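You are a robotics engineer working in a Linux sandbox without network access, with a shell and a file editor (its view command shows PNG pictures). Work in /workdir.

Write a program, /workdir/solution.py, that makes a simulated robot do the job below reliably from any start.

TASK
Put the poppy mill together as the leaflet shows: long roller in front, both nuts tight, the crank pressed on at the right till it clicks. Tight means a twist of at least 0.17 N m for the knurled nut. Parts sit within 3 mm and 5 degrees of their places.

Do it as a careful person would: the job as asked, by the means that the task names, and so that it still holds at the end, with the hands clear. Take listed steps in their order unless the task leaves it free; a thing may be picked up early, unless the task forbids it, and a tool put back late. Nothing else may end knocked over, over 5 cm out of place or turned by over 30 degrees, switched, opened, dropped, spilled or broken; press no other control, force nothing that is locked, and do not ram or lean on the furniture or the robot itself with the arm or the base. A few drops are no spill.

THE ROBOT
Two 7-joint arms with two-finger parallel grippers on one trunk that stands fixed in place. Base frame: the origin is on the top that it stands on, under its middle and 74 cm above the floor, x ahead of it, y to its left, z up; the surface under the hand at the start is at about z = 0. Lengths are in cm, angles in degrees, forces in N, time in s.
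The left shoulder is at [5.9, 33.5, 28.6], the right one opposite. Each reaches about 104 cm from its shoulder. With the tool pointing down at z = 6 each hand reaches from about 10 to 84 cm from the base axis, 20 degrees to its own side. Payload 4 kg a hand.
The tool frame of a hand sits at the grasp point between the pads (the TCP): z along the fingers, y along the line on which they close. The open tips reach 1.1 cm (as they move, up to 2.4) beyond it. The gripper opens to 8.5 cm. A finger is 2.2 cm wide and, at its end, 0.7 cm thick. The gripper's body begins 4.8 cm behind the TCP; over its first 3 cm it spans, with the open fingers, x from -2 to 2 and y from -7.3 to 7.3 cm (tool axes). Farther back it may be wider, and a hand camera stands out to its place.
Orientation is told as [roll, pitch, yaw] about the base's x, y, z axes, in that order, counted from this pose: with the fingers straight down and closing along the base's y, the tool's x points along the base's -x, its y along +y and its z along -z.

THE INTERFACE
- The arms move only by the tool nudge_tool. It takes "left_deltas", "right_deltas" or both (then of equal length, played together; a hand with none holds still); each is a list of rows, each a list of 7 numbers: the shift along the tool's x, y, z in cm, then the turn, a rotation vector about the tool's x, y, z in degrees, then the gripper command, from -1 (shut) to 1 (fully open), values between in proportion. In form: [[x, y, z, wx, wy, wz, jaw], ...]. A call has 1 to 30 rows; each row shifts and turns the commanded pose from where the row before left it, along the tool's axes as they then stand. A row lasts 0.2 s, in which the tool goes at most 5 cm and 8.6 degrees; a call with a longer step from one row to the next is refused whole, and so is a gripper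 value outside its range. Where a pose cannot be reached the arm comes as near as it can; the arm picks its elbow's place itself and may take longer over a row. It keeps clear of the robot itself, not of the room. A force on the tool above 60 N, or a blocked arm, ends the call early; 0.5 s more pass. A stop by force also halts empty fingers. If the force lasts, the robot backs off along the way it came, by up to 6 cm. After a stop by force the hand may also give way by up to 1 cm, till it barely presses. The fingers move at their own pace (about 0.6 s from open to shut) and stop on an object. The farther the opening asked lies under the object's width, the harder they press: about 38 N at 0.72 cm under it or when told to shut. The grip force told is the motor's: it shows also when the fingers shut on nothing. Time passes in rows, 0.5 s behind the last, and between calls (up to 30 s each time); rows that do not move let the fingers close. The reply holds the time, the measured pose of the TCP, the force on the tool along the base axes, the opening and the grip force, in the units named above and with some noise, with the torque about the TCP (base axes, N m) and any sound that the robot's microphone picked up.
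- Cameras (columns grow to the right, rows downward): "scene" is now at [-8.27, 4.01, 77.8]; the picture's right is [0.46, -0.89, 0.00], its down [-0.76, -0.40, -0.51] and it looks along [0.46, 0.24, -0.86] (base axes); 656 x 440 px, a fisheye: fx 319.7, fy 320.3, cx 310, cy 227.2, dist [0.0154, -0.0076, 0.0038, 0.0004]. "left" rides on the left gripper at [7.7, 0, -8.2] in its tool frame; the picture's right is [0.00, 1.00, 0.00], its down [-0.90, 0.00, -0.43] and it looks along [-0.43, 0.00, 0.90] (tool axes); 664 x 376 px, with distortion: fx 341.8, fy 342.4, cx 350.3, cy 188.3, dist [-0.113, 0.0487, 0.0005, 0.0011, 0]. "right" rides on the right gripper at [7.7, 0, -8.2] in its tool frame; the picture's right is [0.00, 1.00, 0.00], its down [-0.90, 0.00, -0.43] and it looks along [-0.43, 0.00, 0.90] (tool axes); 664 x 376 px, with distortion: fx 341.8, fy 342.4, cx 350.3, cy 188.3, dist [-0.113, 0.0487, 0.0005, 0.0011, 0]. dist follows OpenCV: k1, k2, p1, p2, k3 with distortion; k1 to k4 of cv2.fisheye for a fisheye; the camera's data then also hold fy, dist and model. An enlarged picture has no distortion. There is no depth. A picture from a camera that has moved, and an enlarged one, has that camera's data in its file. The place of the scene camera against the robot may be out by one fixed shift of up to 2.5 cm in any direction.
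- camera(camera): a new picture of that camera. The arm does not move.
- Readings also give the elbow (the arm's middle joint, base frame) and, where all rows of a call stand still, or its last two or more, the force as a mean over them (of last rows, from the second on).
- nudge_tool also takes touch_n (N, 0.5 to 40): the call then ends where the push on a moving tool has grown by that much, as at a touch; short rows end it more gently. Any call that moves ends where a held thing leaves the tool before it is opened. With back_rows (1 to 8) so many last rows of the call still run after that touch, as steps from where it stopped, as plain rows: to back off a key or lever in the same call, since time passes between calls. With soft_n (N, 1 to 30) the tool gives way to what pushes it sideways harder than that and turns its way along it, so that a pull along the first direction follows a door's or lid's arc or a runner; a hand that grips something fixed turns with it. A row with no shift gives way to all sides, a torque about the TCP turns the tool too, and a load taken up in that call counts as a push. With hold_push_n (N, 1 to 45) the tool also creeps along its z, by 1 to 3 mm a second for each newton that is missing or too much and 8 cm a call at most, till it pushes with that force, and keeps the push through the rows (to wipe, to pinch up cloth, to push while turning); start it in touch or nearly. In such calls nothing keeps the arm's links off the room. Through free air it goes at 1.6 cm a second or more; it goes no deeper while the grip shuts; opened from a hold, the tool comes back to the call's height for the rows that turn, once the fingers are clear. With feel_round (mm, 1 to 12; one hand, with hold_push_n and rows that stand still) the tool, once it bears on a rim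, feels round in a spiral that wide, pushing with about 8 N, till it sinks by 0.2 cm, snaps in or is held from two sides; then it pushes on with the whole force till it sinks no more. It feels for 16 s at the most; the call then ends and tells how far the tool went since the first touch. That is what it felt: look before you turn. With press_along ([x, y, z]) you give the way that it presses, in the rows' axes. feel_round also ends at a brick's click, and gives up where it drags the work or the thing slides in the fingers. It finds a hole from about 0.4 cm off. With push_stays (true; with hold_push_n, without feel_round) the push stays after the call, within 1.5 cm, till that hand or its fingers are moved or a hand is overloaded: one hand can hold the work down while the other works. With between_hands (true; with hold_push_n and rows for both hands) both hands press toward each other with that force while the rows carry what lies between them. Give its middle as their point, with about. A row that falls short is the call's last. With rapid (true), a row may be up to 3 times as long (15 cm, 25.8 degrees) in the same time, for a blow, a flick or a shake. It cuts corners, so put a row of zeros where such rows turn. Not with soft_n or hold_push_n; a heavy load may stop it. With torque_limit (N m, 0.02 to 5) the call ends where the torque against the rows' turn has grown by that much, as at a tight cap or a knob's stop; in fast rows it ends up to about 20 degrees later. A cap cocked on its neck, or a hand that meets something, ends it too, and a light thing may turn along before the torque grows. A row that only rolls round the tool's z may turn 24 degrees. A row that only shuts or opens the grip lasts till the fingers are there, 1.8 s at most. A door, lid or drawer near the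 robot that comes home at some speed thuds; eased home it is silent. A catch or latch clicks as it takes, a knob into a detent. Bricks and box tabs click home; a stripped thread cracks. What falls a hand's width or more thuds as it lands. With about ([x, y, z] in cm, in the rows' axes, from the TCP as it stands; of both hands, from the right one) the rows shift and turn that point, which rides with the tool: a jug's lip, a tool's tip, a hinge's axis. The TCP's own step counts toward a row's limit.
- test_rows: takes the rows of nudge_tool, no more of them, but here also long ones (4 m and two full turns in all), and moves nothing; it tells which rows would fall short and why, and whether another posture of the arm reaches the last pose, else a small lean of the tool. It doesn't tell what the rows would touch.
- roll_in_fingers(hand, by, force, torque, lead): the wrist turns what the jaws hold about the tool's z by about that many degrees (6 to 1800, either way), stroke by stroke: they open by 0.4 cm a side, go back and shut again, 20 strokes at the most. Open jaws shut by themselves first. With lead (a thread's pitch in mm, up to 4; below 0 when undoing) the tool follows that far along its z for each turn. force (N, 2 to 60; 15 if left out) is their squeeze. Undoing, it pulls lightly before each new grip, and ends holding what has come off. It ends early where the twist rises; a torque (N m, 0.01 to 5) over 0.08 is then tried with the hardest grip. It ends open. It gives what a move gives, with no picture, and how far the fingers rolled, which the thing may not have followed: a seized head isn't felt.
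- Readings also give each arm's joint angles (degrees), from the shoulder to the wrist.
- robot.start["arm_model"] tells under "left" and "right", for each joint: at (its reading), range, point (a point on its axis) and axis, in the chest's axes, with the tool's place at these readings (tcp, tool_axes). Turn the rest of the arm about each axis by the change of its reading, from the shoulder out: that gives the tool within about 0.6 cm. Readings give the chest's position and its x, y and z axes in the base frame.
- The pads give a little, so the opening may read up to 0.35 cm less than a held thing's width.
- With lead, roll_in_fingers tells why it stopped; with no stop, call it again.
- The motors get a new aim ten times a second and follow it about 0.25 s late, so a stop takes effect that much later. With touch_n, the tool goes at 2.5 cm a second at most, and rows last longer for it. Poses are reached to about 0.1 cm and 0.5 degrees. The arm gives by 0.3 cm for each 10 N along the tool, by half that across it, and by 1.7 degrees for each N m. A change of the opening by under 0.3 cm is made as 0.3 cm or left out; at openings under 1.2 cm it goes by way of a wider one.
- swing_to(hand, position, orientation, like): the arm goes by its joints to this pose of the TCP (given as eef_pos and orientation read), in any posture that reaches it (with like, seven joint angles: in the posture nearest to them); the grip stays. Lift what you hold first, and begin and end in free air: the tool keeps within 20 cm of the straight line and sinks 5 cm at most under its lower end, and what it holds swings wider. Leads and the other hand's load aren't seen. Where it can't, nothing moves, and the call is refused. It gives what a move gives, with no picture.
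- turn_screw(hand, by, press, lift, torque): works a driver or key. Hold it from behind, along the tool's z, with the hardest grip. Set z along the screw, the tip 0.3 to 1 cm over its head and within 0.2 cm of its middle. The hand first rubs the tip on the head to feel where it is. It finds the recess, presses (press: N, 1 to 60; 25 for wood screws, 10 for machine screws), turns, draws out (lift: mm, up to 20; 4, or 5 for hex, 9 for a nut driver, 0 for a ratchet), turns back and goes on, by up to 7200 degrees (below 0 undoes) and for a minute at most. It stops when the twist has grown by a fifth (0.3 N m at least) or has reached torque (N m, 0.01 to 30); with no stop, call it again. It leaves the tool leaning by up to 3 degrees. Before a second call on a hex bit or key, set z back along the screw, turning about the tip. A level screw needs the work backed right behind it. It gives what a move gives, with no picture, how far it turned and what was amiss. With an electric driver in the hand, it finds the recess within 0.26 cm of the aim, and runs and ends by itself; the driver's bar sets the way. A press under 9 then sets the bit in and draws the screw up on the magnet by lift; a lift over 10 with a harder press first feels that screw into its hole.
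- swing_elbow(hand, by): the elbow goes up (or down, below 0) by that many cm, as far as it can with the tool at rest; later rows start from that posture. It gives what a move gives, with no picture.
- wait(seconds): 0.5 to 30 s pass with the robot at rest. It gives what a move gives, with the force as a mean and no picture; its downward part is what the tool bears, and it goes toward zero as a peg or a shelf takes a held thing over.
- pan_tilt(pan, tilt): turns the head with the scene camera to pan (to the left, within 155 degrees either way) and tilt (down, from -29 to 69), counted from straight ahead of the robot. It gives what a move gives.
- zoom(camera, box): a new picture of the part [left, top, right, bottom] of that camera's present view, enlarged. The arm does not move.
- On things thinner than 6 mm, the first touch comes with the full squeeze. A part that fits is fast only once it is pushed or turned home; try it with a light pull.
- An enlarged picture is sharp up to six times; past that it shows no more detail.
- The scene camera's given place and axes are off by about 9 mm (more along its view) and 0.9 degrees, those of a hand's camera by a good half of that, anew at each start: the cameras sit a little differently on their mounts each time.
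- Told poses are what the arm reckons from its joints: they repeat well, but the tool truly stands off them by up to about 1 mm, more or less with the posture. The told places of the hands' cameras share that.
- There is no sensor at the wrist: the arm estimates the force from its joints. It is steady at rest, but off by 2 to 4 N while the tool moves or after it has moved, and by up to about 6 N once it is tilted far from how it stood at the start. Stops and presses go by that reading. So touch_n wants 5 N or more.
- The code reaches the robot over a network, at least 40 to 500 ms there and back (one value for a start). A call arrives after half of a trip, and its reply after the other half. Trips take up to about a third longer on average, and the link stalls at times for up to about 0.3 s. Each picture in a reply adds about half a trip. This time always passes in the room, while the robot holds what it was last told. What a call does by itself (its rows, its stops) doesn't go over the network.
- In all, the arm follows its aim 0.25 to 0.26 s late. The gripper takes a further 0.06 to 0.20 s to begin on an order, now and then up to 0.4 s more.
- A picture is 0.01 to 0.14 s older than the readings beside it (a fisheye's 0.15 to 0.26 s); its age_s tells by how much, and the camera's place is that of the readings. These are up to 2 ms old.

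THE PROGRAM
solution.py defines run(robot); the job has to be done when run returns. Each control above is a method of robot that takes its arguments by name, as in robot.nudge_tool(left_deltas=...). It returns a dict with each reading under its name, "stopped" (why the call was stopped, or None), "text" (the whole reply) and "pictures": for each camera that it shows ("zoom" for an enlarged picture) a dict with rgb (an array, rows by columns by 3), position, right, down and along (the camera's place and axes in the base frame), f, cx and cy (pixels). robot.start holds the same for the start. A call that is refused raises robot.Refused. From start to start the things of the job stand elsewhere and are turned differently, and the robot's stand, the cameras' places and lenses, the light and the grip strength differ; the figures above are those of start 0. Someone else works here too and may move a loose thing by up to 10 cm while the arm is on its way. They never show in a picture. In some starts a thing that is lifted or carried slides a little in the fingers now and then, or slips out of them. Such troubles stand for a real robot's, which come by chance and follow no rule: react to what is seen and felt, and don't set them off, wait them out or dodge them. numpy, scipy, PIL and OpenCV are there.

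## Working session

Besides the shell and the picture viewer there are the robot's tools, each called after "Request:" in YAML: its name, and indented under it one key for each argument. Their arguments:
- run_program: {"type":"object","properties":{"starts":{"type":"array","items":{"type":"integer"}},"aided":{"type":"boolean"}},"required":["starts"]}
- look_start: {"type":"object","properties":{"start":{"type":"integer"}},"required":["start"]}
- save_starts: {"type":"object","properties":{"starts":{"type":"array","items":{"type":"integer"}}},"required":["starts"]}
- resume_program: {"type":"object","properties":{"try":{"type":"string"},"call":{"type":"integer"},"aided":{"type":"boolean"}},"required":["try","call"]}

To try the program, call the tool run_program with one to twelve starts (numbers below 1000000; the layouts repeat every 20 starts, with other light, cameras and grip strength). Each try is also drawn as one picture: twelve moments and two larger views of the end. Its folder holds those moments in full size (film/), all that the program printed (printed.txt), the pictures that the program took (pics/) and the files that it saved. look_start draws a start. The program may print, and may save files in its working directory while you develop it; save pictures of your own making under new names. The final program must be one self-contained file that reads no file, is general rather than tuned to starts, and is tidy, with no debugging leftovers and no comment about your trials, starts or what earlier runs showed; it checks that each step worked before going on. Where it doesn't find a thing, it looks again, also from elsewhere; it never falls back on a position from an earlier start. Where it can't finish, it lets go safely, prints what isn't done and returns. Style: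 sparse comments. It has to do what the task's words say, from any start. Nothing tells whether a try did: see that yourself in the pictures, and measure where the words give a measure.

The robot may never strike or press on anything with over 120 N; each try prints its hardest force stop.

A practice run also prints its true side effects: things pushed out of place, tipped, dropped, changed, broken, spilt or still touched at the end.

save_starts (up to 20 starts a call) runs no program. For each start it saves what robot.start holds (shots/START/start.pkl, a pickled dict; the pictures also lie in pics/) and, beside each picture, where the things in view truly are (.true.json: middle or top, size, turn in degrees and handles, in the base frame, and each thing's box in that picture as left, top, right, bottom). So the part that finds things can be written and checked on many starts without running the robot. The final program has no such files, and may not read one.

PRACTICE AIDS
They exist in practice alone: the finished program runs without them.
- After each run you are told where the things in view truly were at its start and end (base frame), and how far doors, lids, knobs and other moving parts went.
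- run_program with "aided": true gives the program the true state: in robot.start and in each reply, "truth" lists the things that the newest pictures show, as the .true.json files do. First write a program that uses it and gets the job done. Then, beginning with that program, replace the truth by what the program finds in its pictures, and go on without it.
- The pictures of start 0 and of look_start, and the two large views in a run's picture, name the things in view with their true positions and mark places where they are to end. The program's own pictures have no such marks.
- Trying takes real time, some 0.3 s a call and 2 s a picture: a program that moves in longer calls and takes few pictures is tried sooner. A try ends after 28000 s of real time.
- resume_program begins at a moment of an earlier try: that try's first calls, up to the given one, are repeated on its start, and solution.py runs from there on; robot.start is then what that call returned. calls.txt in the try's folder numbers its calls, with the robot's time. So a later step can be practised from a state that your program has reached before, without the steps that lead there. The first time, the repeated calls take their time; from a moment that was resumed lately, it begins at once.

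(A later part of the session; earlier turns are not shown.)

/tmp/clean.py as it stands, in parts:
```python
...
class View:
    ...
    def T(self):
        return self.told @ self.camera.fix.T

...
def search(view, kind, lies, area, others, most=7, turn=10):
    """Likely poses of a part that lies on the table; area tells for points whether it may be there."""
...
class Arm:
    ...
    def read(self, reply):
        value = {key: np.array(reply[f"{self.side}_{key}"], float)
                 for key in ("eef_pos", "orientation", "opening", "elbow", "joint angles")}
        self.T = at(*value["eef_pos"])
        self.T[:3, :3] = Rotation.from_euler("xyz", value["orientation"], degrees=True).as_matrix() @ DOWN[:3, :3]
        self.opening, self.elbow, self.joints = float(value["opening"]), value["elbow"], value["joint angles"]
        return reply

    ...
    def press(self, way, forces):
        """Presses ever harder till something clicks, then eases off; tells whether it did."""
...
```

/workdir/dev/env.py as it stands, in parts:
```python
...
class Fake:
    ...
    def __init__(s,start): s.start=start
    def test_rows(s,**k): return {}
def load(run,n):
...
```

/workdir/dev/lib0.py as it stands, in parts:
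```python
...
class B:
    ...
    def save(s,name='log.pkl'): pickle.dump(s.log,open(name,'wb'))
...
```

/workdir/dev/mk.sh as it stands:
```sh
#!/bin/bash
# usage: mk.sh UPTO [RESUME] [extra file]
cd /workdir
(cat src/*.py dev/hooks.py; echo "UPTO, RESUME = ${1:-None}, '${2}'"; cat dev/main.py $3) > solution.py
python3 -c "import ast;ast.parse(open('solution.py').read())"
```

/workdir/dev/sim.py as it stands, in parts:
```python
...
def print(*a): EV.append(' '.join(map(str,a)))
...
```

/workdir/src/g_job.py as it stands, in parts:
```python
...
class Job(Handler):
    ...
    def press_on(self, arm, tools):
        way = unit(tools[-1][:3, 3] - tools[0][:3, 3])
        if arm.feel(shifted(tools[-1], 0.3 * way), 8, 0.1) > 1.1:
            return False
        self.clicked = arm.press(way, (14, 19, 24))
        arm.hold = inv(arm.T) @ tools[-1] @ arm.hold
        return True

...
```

View /tmp/m307.png

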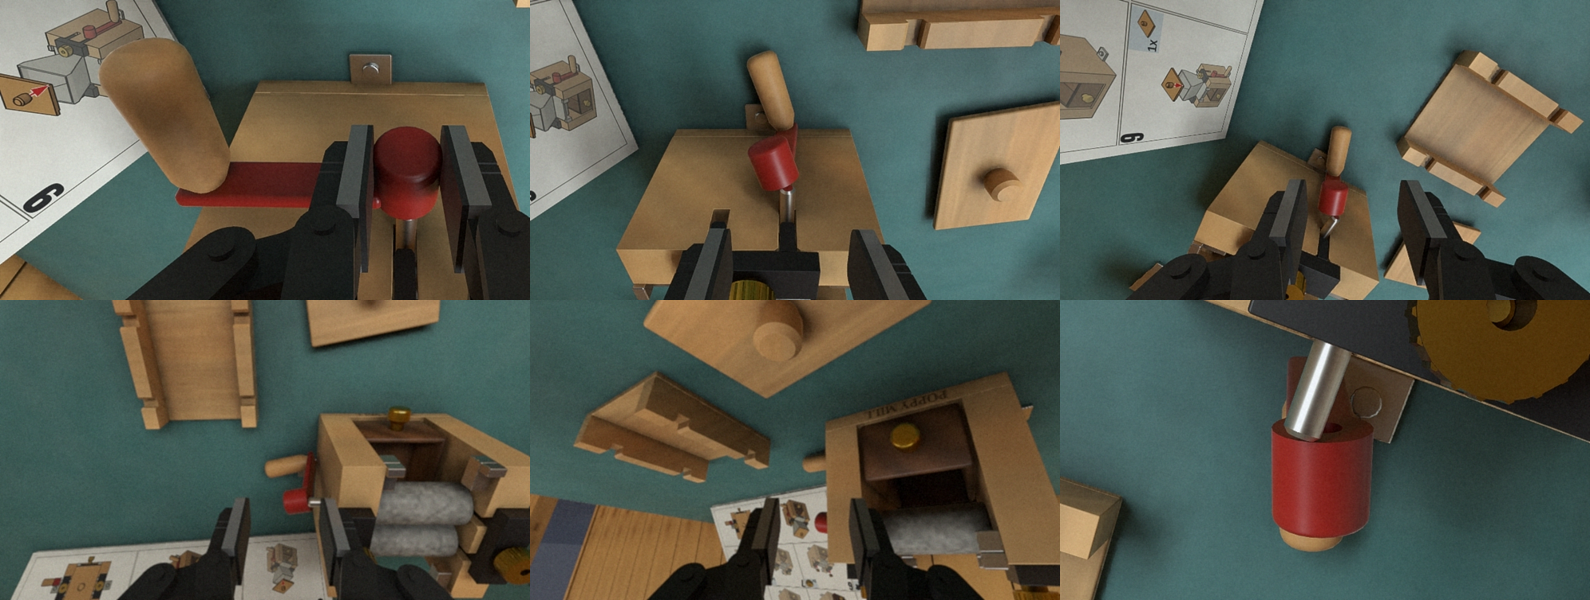

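```bash
cd /workdir; cat > /tmp/pr.py <<'E'
import glob,re,sys,numpy as np
for f in sorted(sum((glob.glob(p+'/log.txt') for p in sys.argv[1:]),[])):
    B=open(f).read().split('--- ')[1:]
    idx=[i for i,b in enumerate(B) if 'hold_push_n' in b.split('\n')[0]]
    if not idx: continue
    def pos(b): return np.array([eval(re.search(s+r'_eef_pos: (.*)',b).group(1)) for s in ('left','right')])
    out=[]
    for i in idx:
        h=B[i].split('\n')[0]; F=re.search(r"hold_push_n': ([\d.]+)",h).group(1)
        if i-1 not in idx:
            p0=pos(B[i-1]); m=re.search(r"press_along': (\[.*?\])",h); out.append('|| '+(str(np.round(eval(m.group(1)),1)) if m else ''))
        d=pos(B[i])-p0; k=np.argmax(np.linalg.norm(d,axis=1)); s=('left','right')[k]
        mf=re.search(s+r'_mean force: (.*)',B[i]); ft=re.search(s+r'_ft_force: (.*)',B[i])
        out.append(f"{F}:{d[k][np.argmax(abs(d[k]))]:.2f}({np.linalg.norm(eval(ft.group(1))):.0f}){'*' if 'snap' in B[i] else ''}")
    print(f.split('/')[1],' '.join(out))
E
python3 /tmp/pr.py 'runs/017*' 'runs/020*' 'runs/03[3-9]*' 'runs/04*' 'runs/05*' | grep -v "^[^|]*|| [^|]* 14:[^ ]* \(19:[^ ]* \)\?6:[^ ]*$" | cut -c1-230
```

```text
017_start0 || [-1.  0.  0.] 15:0.10(16) 25:0.29(25)* 35:0.45(34) 45:0.47(3)
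020_start3 || [0.3 0.  1. ] 14:0.15(18) 18:0.15(22) 22:0.25(25) 26:0.91(25) 30:1.26(32)*
020_start5 || [-0.7  0.   0.7] 14:0.05(14) 18:0.16(17)*
033_start301 || [1. 0. 0.] 14:-0.03(16) 19:0.05(18) 24:0.08(24) 6:0.04(6) || [ 1. -0.  0.] 20:0.07(21) 26:0.09(27) 32:0.20(33)* 6:0.13(6)
033_start303 || [ 0.3 -0.   1. ] 14:0.09(16) 19:0.08(20) 24:0.17(24) 6:0.16(7) || [ 0.2 -0.   1. ] 20:0.07(21) 26:0.08(27) 32:0.19(34)* 6:0.16(7)
033_start304 || [ 0.5 -0.   0.9] 14:0.08(15) 19:0.09(20) 24:0.25(24) 6:0.23(7) || [ 0.5 -0.   0.9] 20:0.09(19) 26:0.11(28) 32:0.18(32)* 6:0.14(6)
033_start306 || [-1.  0.  0.] 14:-0.04(15) 19:-0.05(19) 24:0.15(25)* 6:0.13(8)
034_start307 || [-1.   0.   0.3] 14:-0.03(15) 19:0.07(19) 24:0.11(25) 6:0.08(7) || [ 1. -0.  0.] 14:-0.07(14) 19:-0.09(20) 24:0.31(25)* 6:0.28(7)
034_start310 || [-0.2 -0.   1. ] 14:0.03(16) 19:0.04(22) 24:0.48(26)* 6:0.48(8)
034_start311 || [-1. -0.  0.] 14:0.23(16) 19:0.23(19) 24:0.24(26) 6:0.12(8) || [-1. -0.  0.] 20:0.10(20) 26:0.14(25) 32:0.19(33)* 6:-0.12(7)
034_start312 || [1. 0. 0.] 14:0.04(14) 19:0.06(19) 24:0.37(25)* 6:0.30(5)
035_start307 || [-1.   0.   0.3] 14:0.02(15) 19:0.03(19) 24:0.08(23) 6:0.04(7) || [ 1. -0.  0.] 14:0.03(16) 19:0.05(19) 24:0.13(25) 6:0.09(9) || [ 1. -0.  0.] 20:0.05(20) 26:0.07(28) 32:0.17(32)* 6:0.12(7)
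036_start315 || [0.7 0.  0.7] 14:0.10(15) 19:0.12(19) 24:0.41(23)* 6:0.40(8)
036_start316 || [-1.  0.  0.] 14:0.09(13) 19:0.11(21) 24:0.23(25) 6:0.17(7) || [-1.  0.  0.] 20:0.15(20) 26:0.25(26)* 6:0.13(7)
036_start317 || [-0.9  0.   0.5] 14:0.05(15) 19:0.09(20) 24:0.19(23) 6:0.14(5) || [-0.9  0.   0.5] 20:0.09(20) 26:0.19(28)* 6:0.14(7)
036_start318 || [-1.  0. -0.] 14:0.07(14) 19:0.13(21) 24:0.20(25)* 6:0.20(7)
036_start319 || [0.7 0.  0.7] 14:0.03(15) 19:0.05(20) 24:0.33(25)* 6:0.32(5)
038_start400 || [-1.  0.  0.] 14:0.15(14) 19:0.15(20) 24:0.16(24) 6:0.12(7) || [-1.  0.  0.] 20:0.23(19) 26:0.28(27)* 6:0.13(6)
038_start401 || [1. 0. 0.] 14:0.04(15) 19:0.06(19) 24:0.28(24)* 6:0.25(7)
038_start402 || [ 0.5 -0.   0.9] 14:0.02(15) 19:0.03(19) 24:0.56(22) 6:0.53(7) || [ 0.5 -0.   0.9] 20:0.05(20) 26:0.15(26)* 6:0.11(7)
038_start403 || [0.3 0.  1. ] 14:-0.04(14) 19:-0.06(18) 24:0.12(24) 6:0.10(6) || [ 0.3 -0.   1. ] 20:0.05(23) 26:0.06(28) 32:0.14(34)* 6:0.11(7)
039_start408 || [-0.9  0.   0.5] 14:0.04(14) 19:0.12(19) 24:0.33(26)* 6:0.31(6)
039_start412 || [ 1. -0.  0.] 14:0.03(13) 19:0.07(19) 24:0.17(24)* 6:0.14(6)
039_start413 || [-1.  0.  0.] 14:0.09(15) 19:0.11(19) 24:0.18(24) 6:-0.03(7) || [-1.  0. -0.] 20:0.23(22) 26:0.28(26) 32:0.29(33)* 6:0.12(6)
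040_start415 || [ 0.7 -0.   0.7] 14:-0.01(3) 19:0.03(20) 24:0.33(23)* 6:0.33(8)
040_start417 || [-0.9 -0.   0.5] 14:0.04(15) 19:0.04(19) 24:0.08(24) 6:0.05(6) || [-0.9 -0.   0.5] 20:0.08(19) 26:0.11(27) 32:0.22(34)* 6:0.16(7)
040_start418 || [-1.  0.  0.] 14:0.12(15) 19:0.20(21) 24:0.22(25) 6:0.07(7) || [-1.  0.  0.] 20:0.17(21) 26:0.27(27)* 6:0.11(6)
040_start419 || [0.7 0.  0.7] 14:0.01(13) 19:0.02(20) 24:0.16(23)* 6:0.15(6)
040_start507 || [-1.   0.   0.3] 14:0.05(15) 19:0.07(19) 24:0.19(24)* 6:0.16(7)
040_start513 || [-1.  0.  0.] 14:0.09(14) 19:0.20(21) 24:0.15(25)* 6:0.13(7)
041_start501 || [-1.  0.  0.] 14:-0.05(13) 19:0.05(18) 24:0.23(24)* 6:0.21(7)
041_start505 || [-1.  0.  0.] 14:0.11(14) 19:0.17(20) 24:0.17(23) 6:0.04(7) || [-1.  0. -0.] 20:0.24(21) 26:0.31(24)* 6:0.16(6)
041_start515 || [ 0.7 -0.   0.7] 14:0.02(14) 19:0.04(19) 24:0.16(24)* 6:0.15(6)
043_start506 || [-1.  0.  0.] 14:0.03(13) 19:0.05(19) 24:0.06(24) 6:0.02(6) || [-1.  0.  0.] 20:0.05(19) 26:0.06(25) 32:0.16(32)* 6:0.11(6)
043_start508 || [-0.9  0.   0.5] 14:0.03(15) 19:0.06(19) 24:0.19(26)* 6:0.17(8)
043_start509 || [-0.  0.  1.] 14:0.03(16) 19:0.03(20) 24:0.36(24) 6:0.34(8) || [-0. -0.  1.] 20:0.04(21) 26:0.06(27) 32:0.15(34)* 6:0.10(8)
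043_start510 || [-0.3 -0.   0.9] 14:0.03(14) 19:0.07(19) 24:0.87(24)* 6:0.86(8)
043_start511 || [-1.  0.  0.] 14:0.08(14) 19:0.09(18) 24:-0.14(25)* 6:-0.13(6)
043_start512 || [ 1. -0.  0.] 14:0.05(15) 19:-0.07(19) 24:0.17(24) 6:0.13(7) || [ 1. -0.  0.] 20:0.05(20) 26:0.17(26)* 6:0.12(6)
045_start516 || [-1.  0.  0.] 14:0.15(15) 19:0.20(19) 24:0.21(24) 6:0.02(8) || [-1.  0. -0.] 20:0.20(20) 26:0.27(26)* 6:0.12(6)
045_start517 || [-0.9  0.   0.5] 14:0.04(14) 19:0.06(19) 24:0.20(24)* 6:0.18(6)
045_start518 || [1. 0. 0.] 14:-0.08(14) 19:-0.09(18) 24:-0.12(24) 6:0.09(6) || [1. 0. 0.] 20:0.08(19) 26:0.11(26) 32:0.21(32)* 6:0.14(8)
045_start530 || [-0.2  0.   1. ] 14:0.09(15) 19:0.09(20) 24:0.97(22) 6:0.94(7) || [-0.2  0.   1. ] 20:0.05(19) 26:0.18(27)* 6:0.15(7)
053_start307 || [-1.   0.   0.3] 14:0.03(15) 19:0.07(21) 24:0.12(23) 6:0.08(6) || [ 1.  -0.   0.1] 14:0.02(16) 19:0.04(20) 24:0.05(24) 6:0.01(6) || [ 1.  -0.   0.1] 20:0.05(19) 26:0.18(27)* 6:0.11(7)
053_start618 || [-1.  0.  0.] 14:0.14(15) 19:0.15(19) 24:0.19(25) 6:0.05(7) || [-1.  0. -0.] 20:0.16(20) 26:0.22(25)* 6:0.14(6)
053_start703 || [ 0.4 -0.   0.9] 14:0.03(16) 19:0.05(22) 24:0.40(25) 6:0.38(7) || [ 0.4 -0.   0.9] 20:0.05(20) 26:0.07(26) 32:0.16(33)* 6:0.12(7)
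053_start705 || [-1.  0.  0.] 14:0.09(14) 19:0.16(19) 24:0.21(25) 6:0.04(7) || [-1.  0.  0.] 20:0.17(20) 26:0.24(26) 32:0.25(31)* 6:0.16(7)
```

```bash
cd /workdir; python3 - <<'E'
def sub(p,a,b):
    s=open(p).read(); assert s.count(a)==1,(a,s.count(a)); open(p,'w').write(s.replace(a,b))
sub('src/g_job.py','''        self.clicked = arm.press(way, (14, 19, 24))
''','''        # The grip bears a harder push across the fingers than along them.
        self.clicked = arm.press(way, (14, 19, 24) if way @ arm.T[:3, 2] > 0.6 else (14, 19, 24, 28, 32))
''')
E
for s in 307 705 618; do grep -n "STEP crank\|choose crank\|LAY crank" runs/053_start$s/say.txt | cut -c1-150; ls runs/053_start$s/state* | xargs -n1 basename | tr '\n' ' '; echo; done; dev/mk.sh 8 053_start307/state232.pkl
```

```text
304:[232 852s] ==== STEP crank
305:[232 852s] choose crank right w 2.2 open 4.4 pick [ 28.09 -50.36   2.96] tilt 14 roll 210 play 17 put [ 37.98 -19.65  11.41] tilt 15 roll 256 play
360:[283 951s] choose crank right w 2.2 open 4.4 pick [ 39.12 -20.62   9.8 ] tilt 11 roll 68 play 29 put [ 37.98 -19.16  11.22] tilt 0 roll 113 play 2
state121.pkl state141.pkl state161.pkl state196.pkl state232.pkl state263.pkl state327.pkl state348.pkl state371.pkl state52.pkl state78.pkl state99.pkl 
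374:[273 815s] ==== STEP crank
375:[273 815s] choose crank NONE {} 0.3s
377:[273 815s] choose crank NONE {} 0.2s
378:[273 815s] choose crank left w 0.52 open 2.72 pick [ 22.99 -33.55   3.29] tilt 1 roll 104 play 16 put [45.8 25.5  3.3] tilt 1 roll 110 play 19 0.3
379:[273 815s] choose crank left w 0.52 open 2.72 pick [ 22.99 -33.55   3.29] tilt 1 roll 104 play 16 put [45.8 25.5  3.3] tilt 1 roll 110 play 19 0.6
386:[284 866s] PRINT LAY crank [44. 23.] [0]
411:[294 882s] choose crank left w 2.2 open 4.4 pick [45.45 21.62  2.72] tilt 1 roll 195 play 19 put [ 32.94 -14.05  11.22] tilt 0 roll 210 play 48 0.
state118.pkl state138.pkl state158.pkl state177.pkl state195.pkl state232.pkl state273.pkl state294.pkl state329.pkl state352.pkl state375.pkl state53.pkl state75.pkl 
391:[369 1002s] ==== STEP crank
392:[369 1002s] choose crank NONE {} 0.2s
394:[369 1002s] choose crank NONE {} 0.1s
395:[369 1002s] choose crank right w 0.52 open 2.72 pick [ 19.1  -47.15   2.88] tilt 30 roll 172 play 18 put [45.09 20.65  3.01] tilt 30 roll 96 play 
396:[369 1002s] choose crank right w 0.52 open 2.72 pick [ 19.1  -47.15   2.88] tilt 30 roll 172 play 18 put [45.09 20.65  3.01] tilt 30 roll 96 play 
403:[379 1047s] PRINT LAY crank [43. 21.] [0]
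420:[389 1066s] choose crank left w 2.2 open 4.4 pick [42.78 19.11  2.68] tilt 1 roll 252 play 18 put [ 27.9  -19.13  11.22] tilt 0 roll 203 play 51 0
state101.pkl state144.pkl state165.pkl state177.pkl state227.pkl state251.pkl state271.pkl state312.pkl state328.pkl state369.pkl state389.pkl state428.pkl state438.pkl state470.pkl state507.pkl state535.pkl state559.pkl state57.pkl state68.pkl 
```

Request:
resume_program:
  try: "053_start307"
  call: 232

```text
start 307: the program ran to its end; ended at 916 s after 27 calls; force stops 0; side effects: none; picture: runs/054_start307/film.png
truly, at the start (base frame, cm): meal scuttle middle [26.3, 7.1, 2.5], turned 172.0 degrees; long roller middle [31.0, -30.8, 2.8], turned 1.0 degrees; short roller middle [23.8, -29.5, 2.8], turned 1.0 degrees; axle keeper middle [46.7, 34.3, 1.6], turned 106.0 degrees; axle keeper middle [21.6, 25.9, 1.6], turned -35.0 degrees; seed hopper middle [47.4, 12.9, 4.3], turned -109.0 degrees; hopper cover middle [21.0, -13.3, 1.8], turned 11.0 degrees; knurled nut middle [36.7, 16.7, 0.8], turned -105.0 degrees; knurled nut middle [50.6, 23.7, 0.8], turned -57.0 degrees; mill crank middle [31.0, -52.3, 1.1], turned -19.0 degrees; leaflet middle [61.5, -35.4, 13.3], turned -84.0 degrees; roller rest middle [27.5, -29.5, 1.6], turned -89.0 degrees
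truly, at the end (base frame, cm): meal scuttle middle [38.3, -10.0, 3.7], turned -90.0 degrees; long roller middle [37.9, -11.3, 9.6], turned -180.0 degrees; short roller middle [41.6, -10.0, 9.6], turned 0.0 degrees; axle keeper middle [39.8, -15.8, 11.8], turned 90.0 degrees; axle keeper middle [39.8, -4.2, 11.8], turned -90.0 degrees; seed hopper middle [47.4, 12.9, 4.3], turned -109.0 degrees; hopper cover middle [21.0, -13.3, 1.8], turned 11.0 degrees; knurled nut middle [39.8, -4.3, 14.2], turned -123.0 degrees; knurled nut middle [39.8, -15.7, 14.2], turned -103.0 degrees; mill crank middle [37.9, -20.2, 6.3], turned 179.0 degrees
[253] PRESS True 28 [-1.   0.   0.3] went 0.21
[257] END
```

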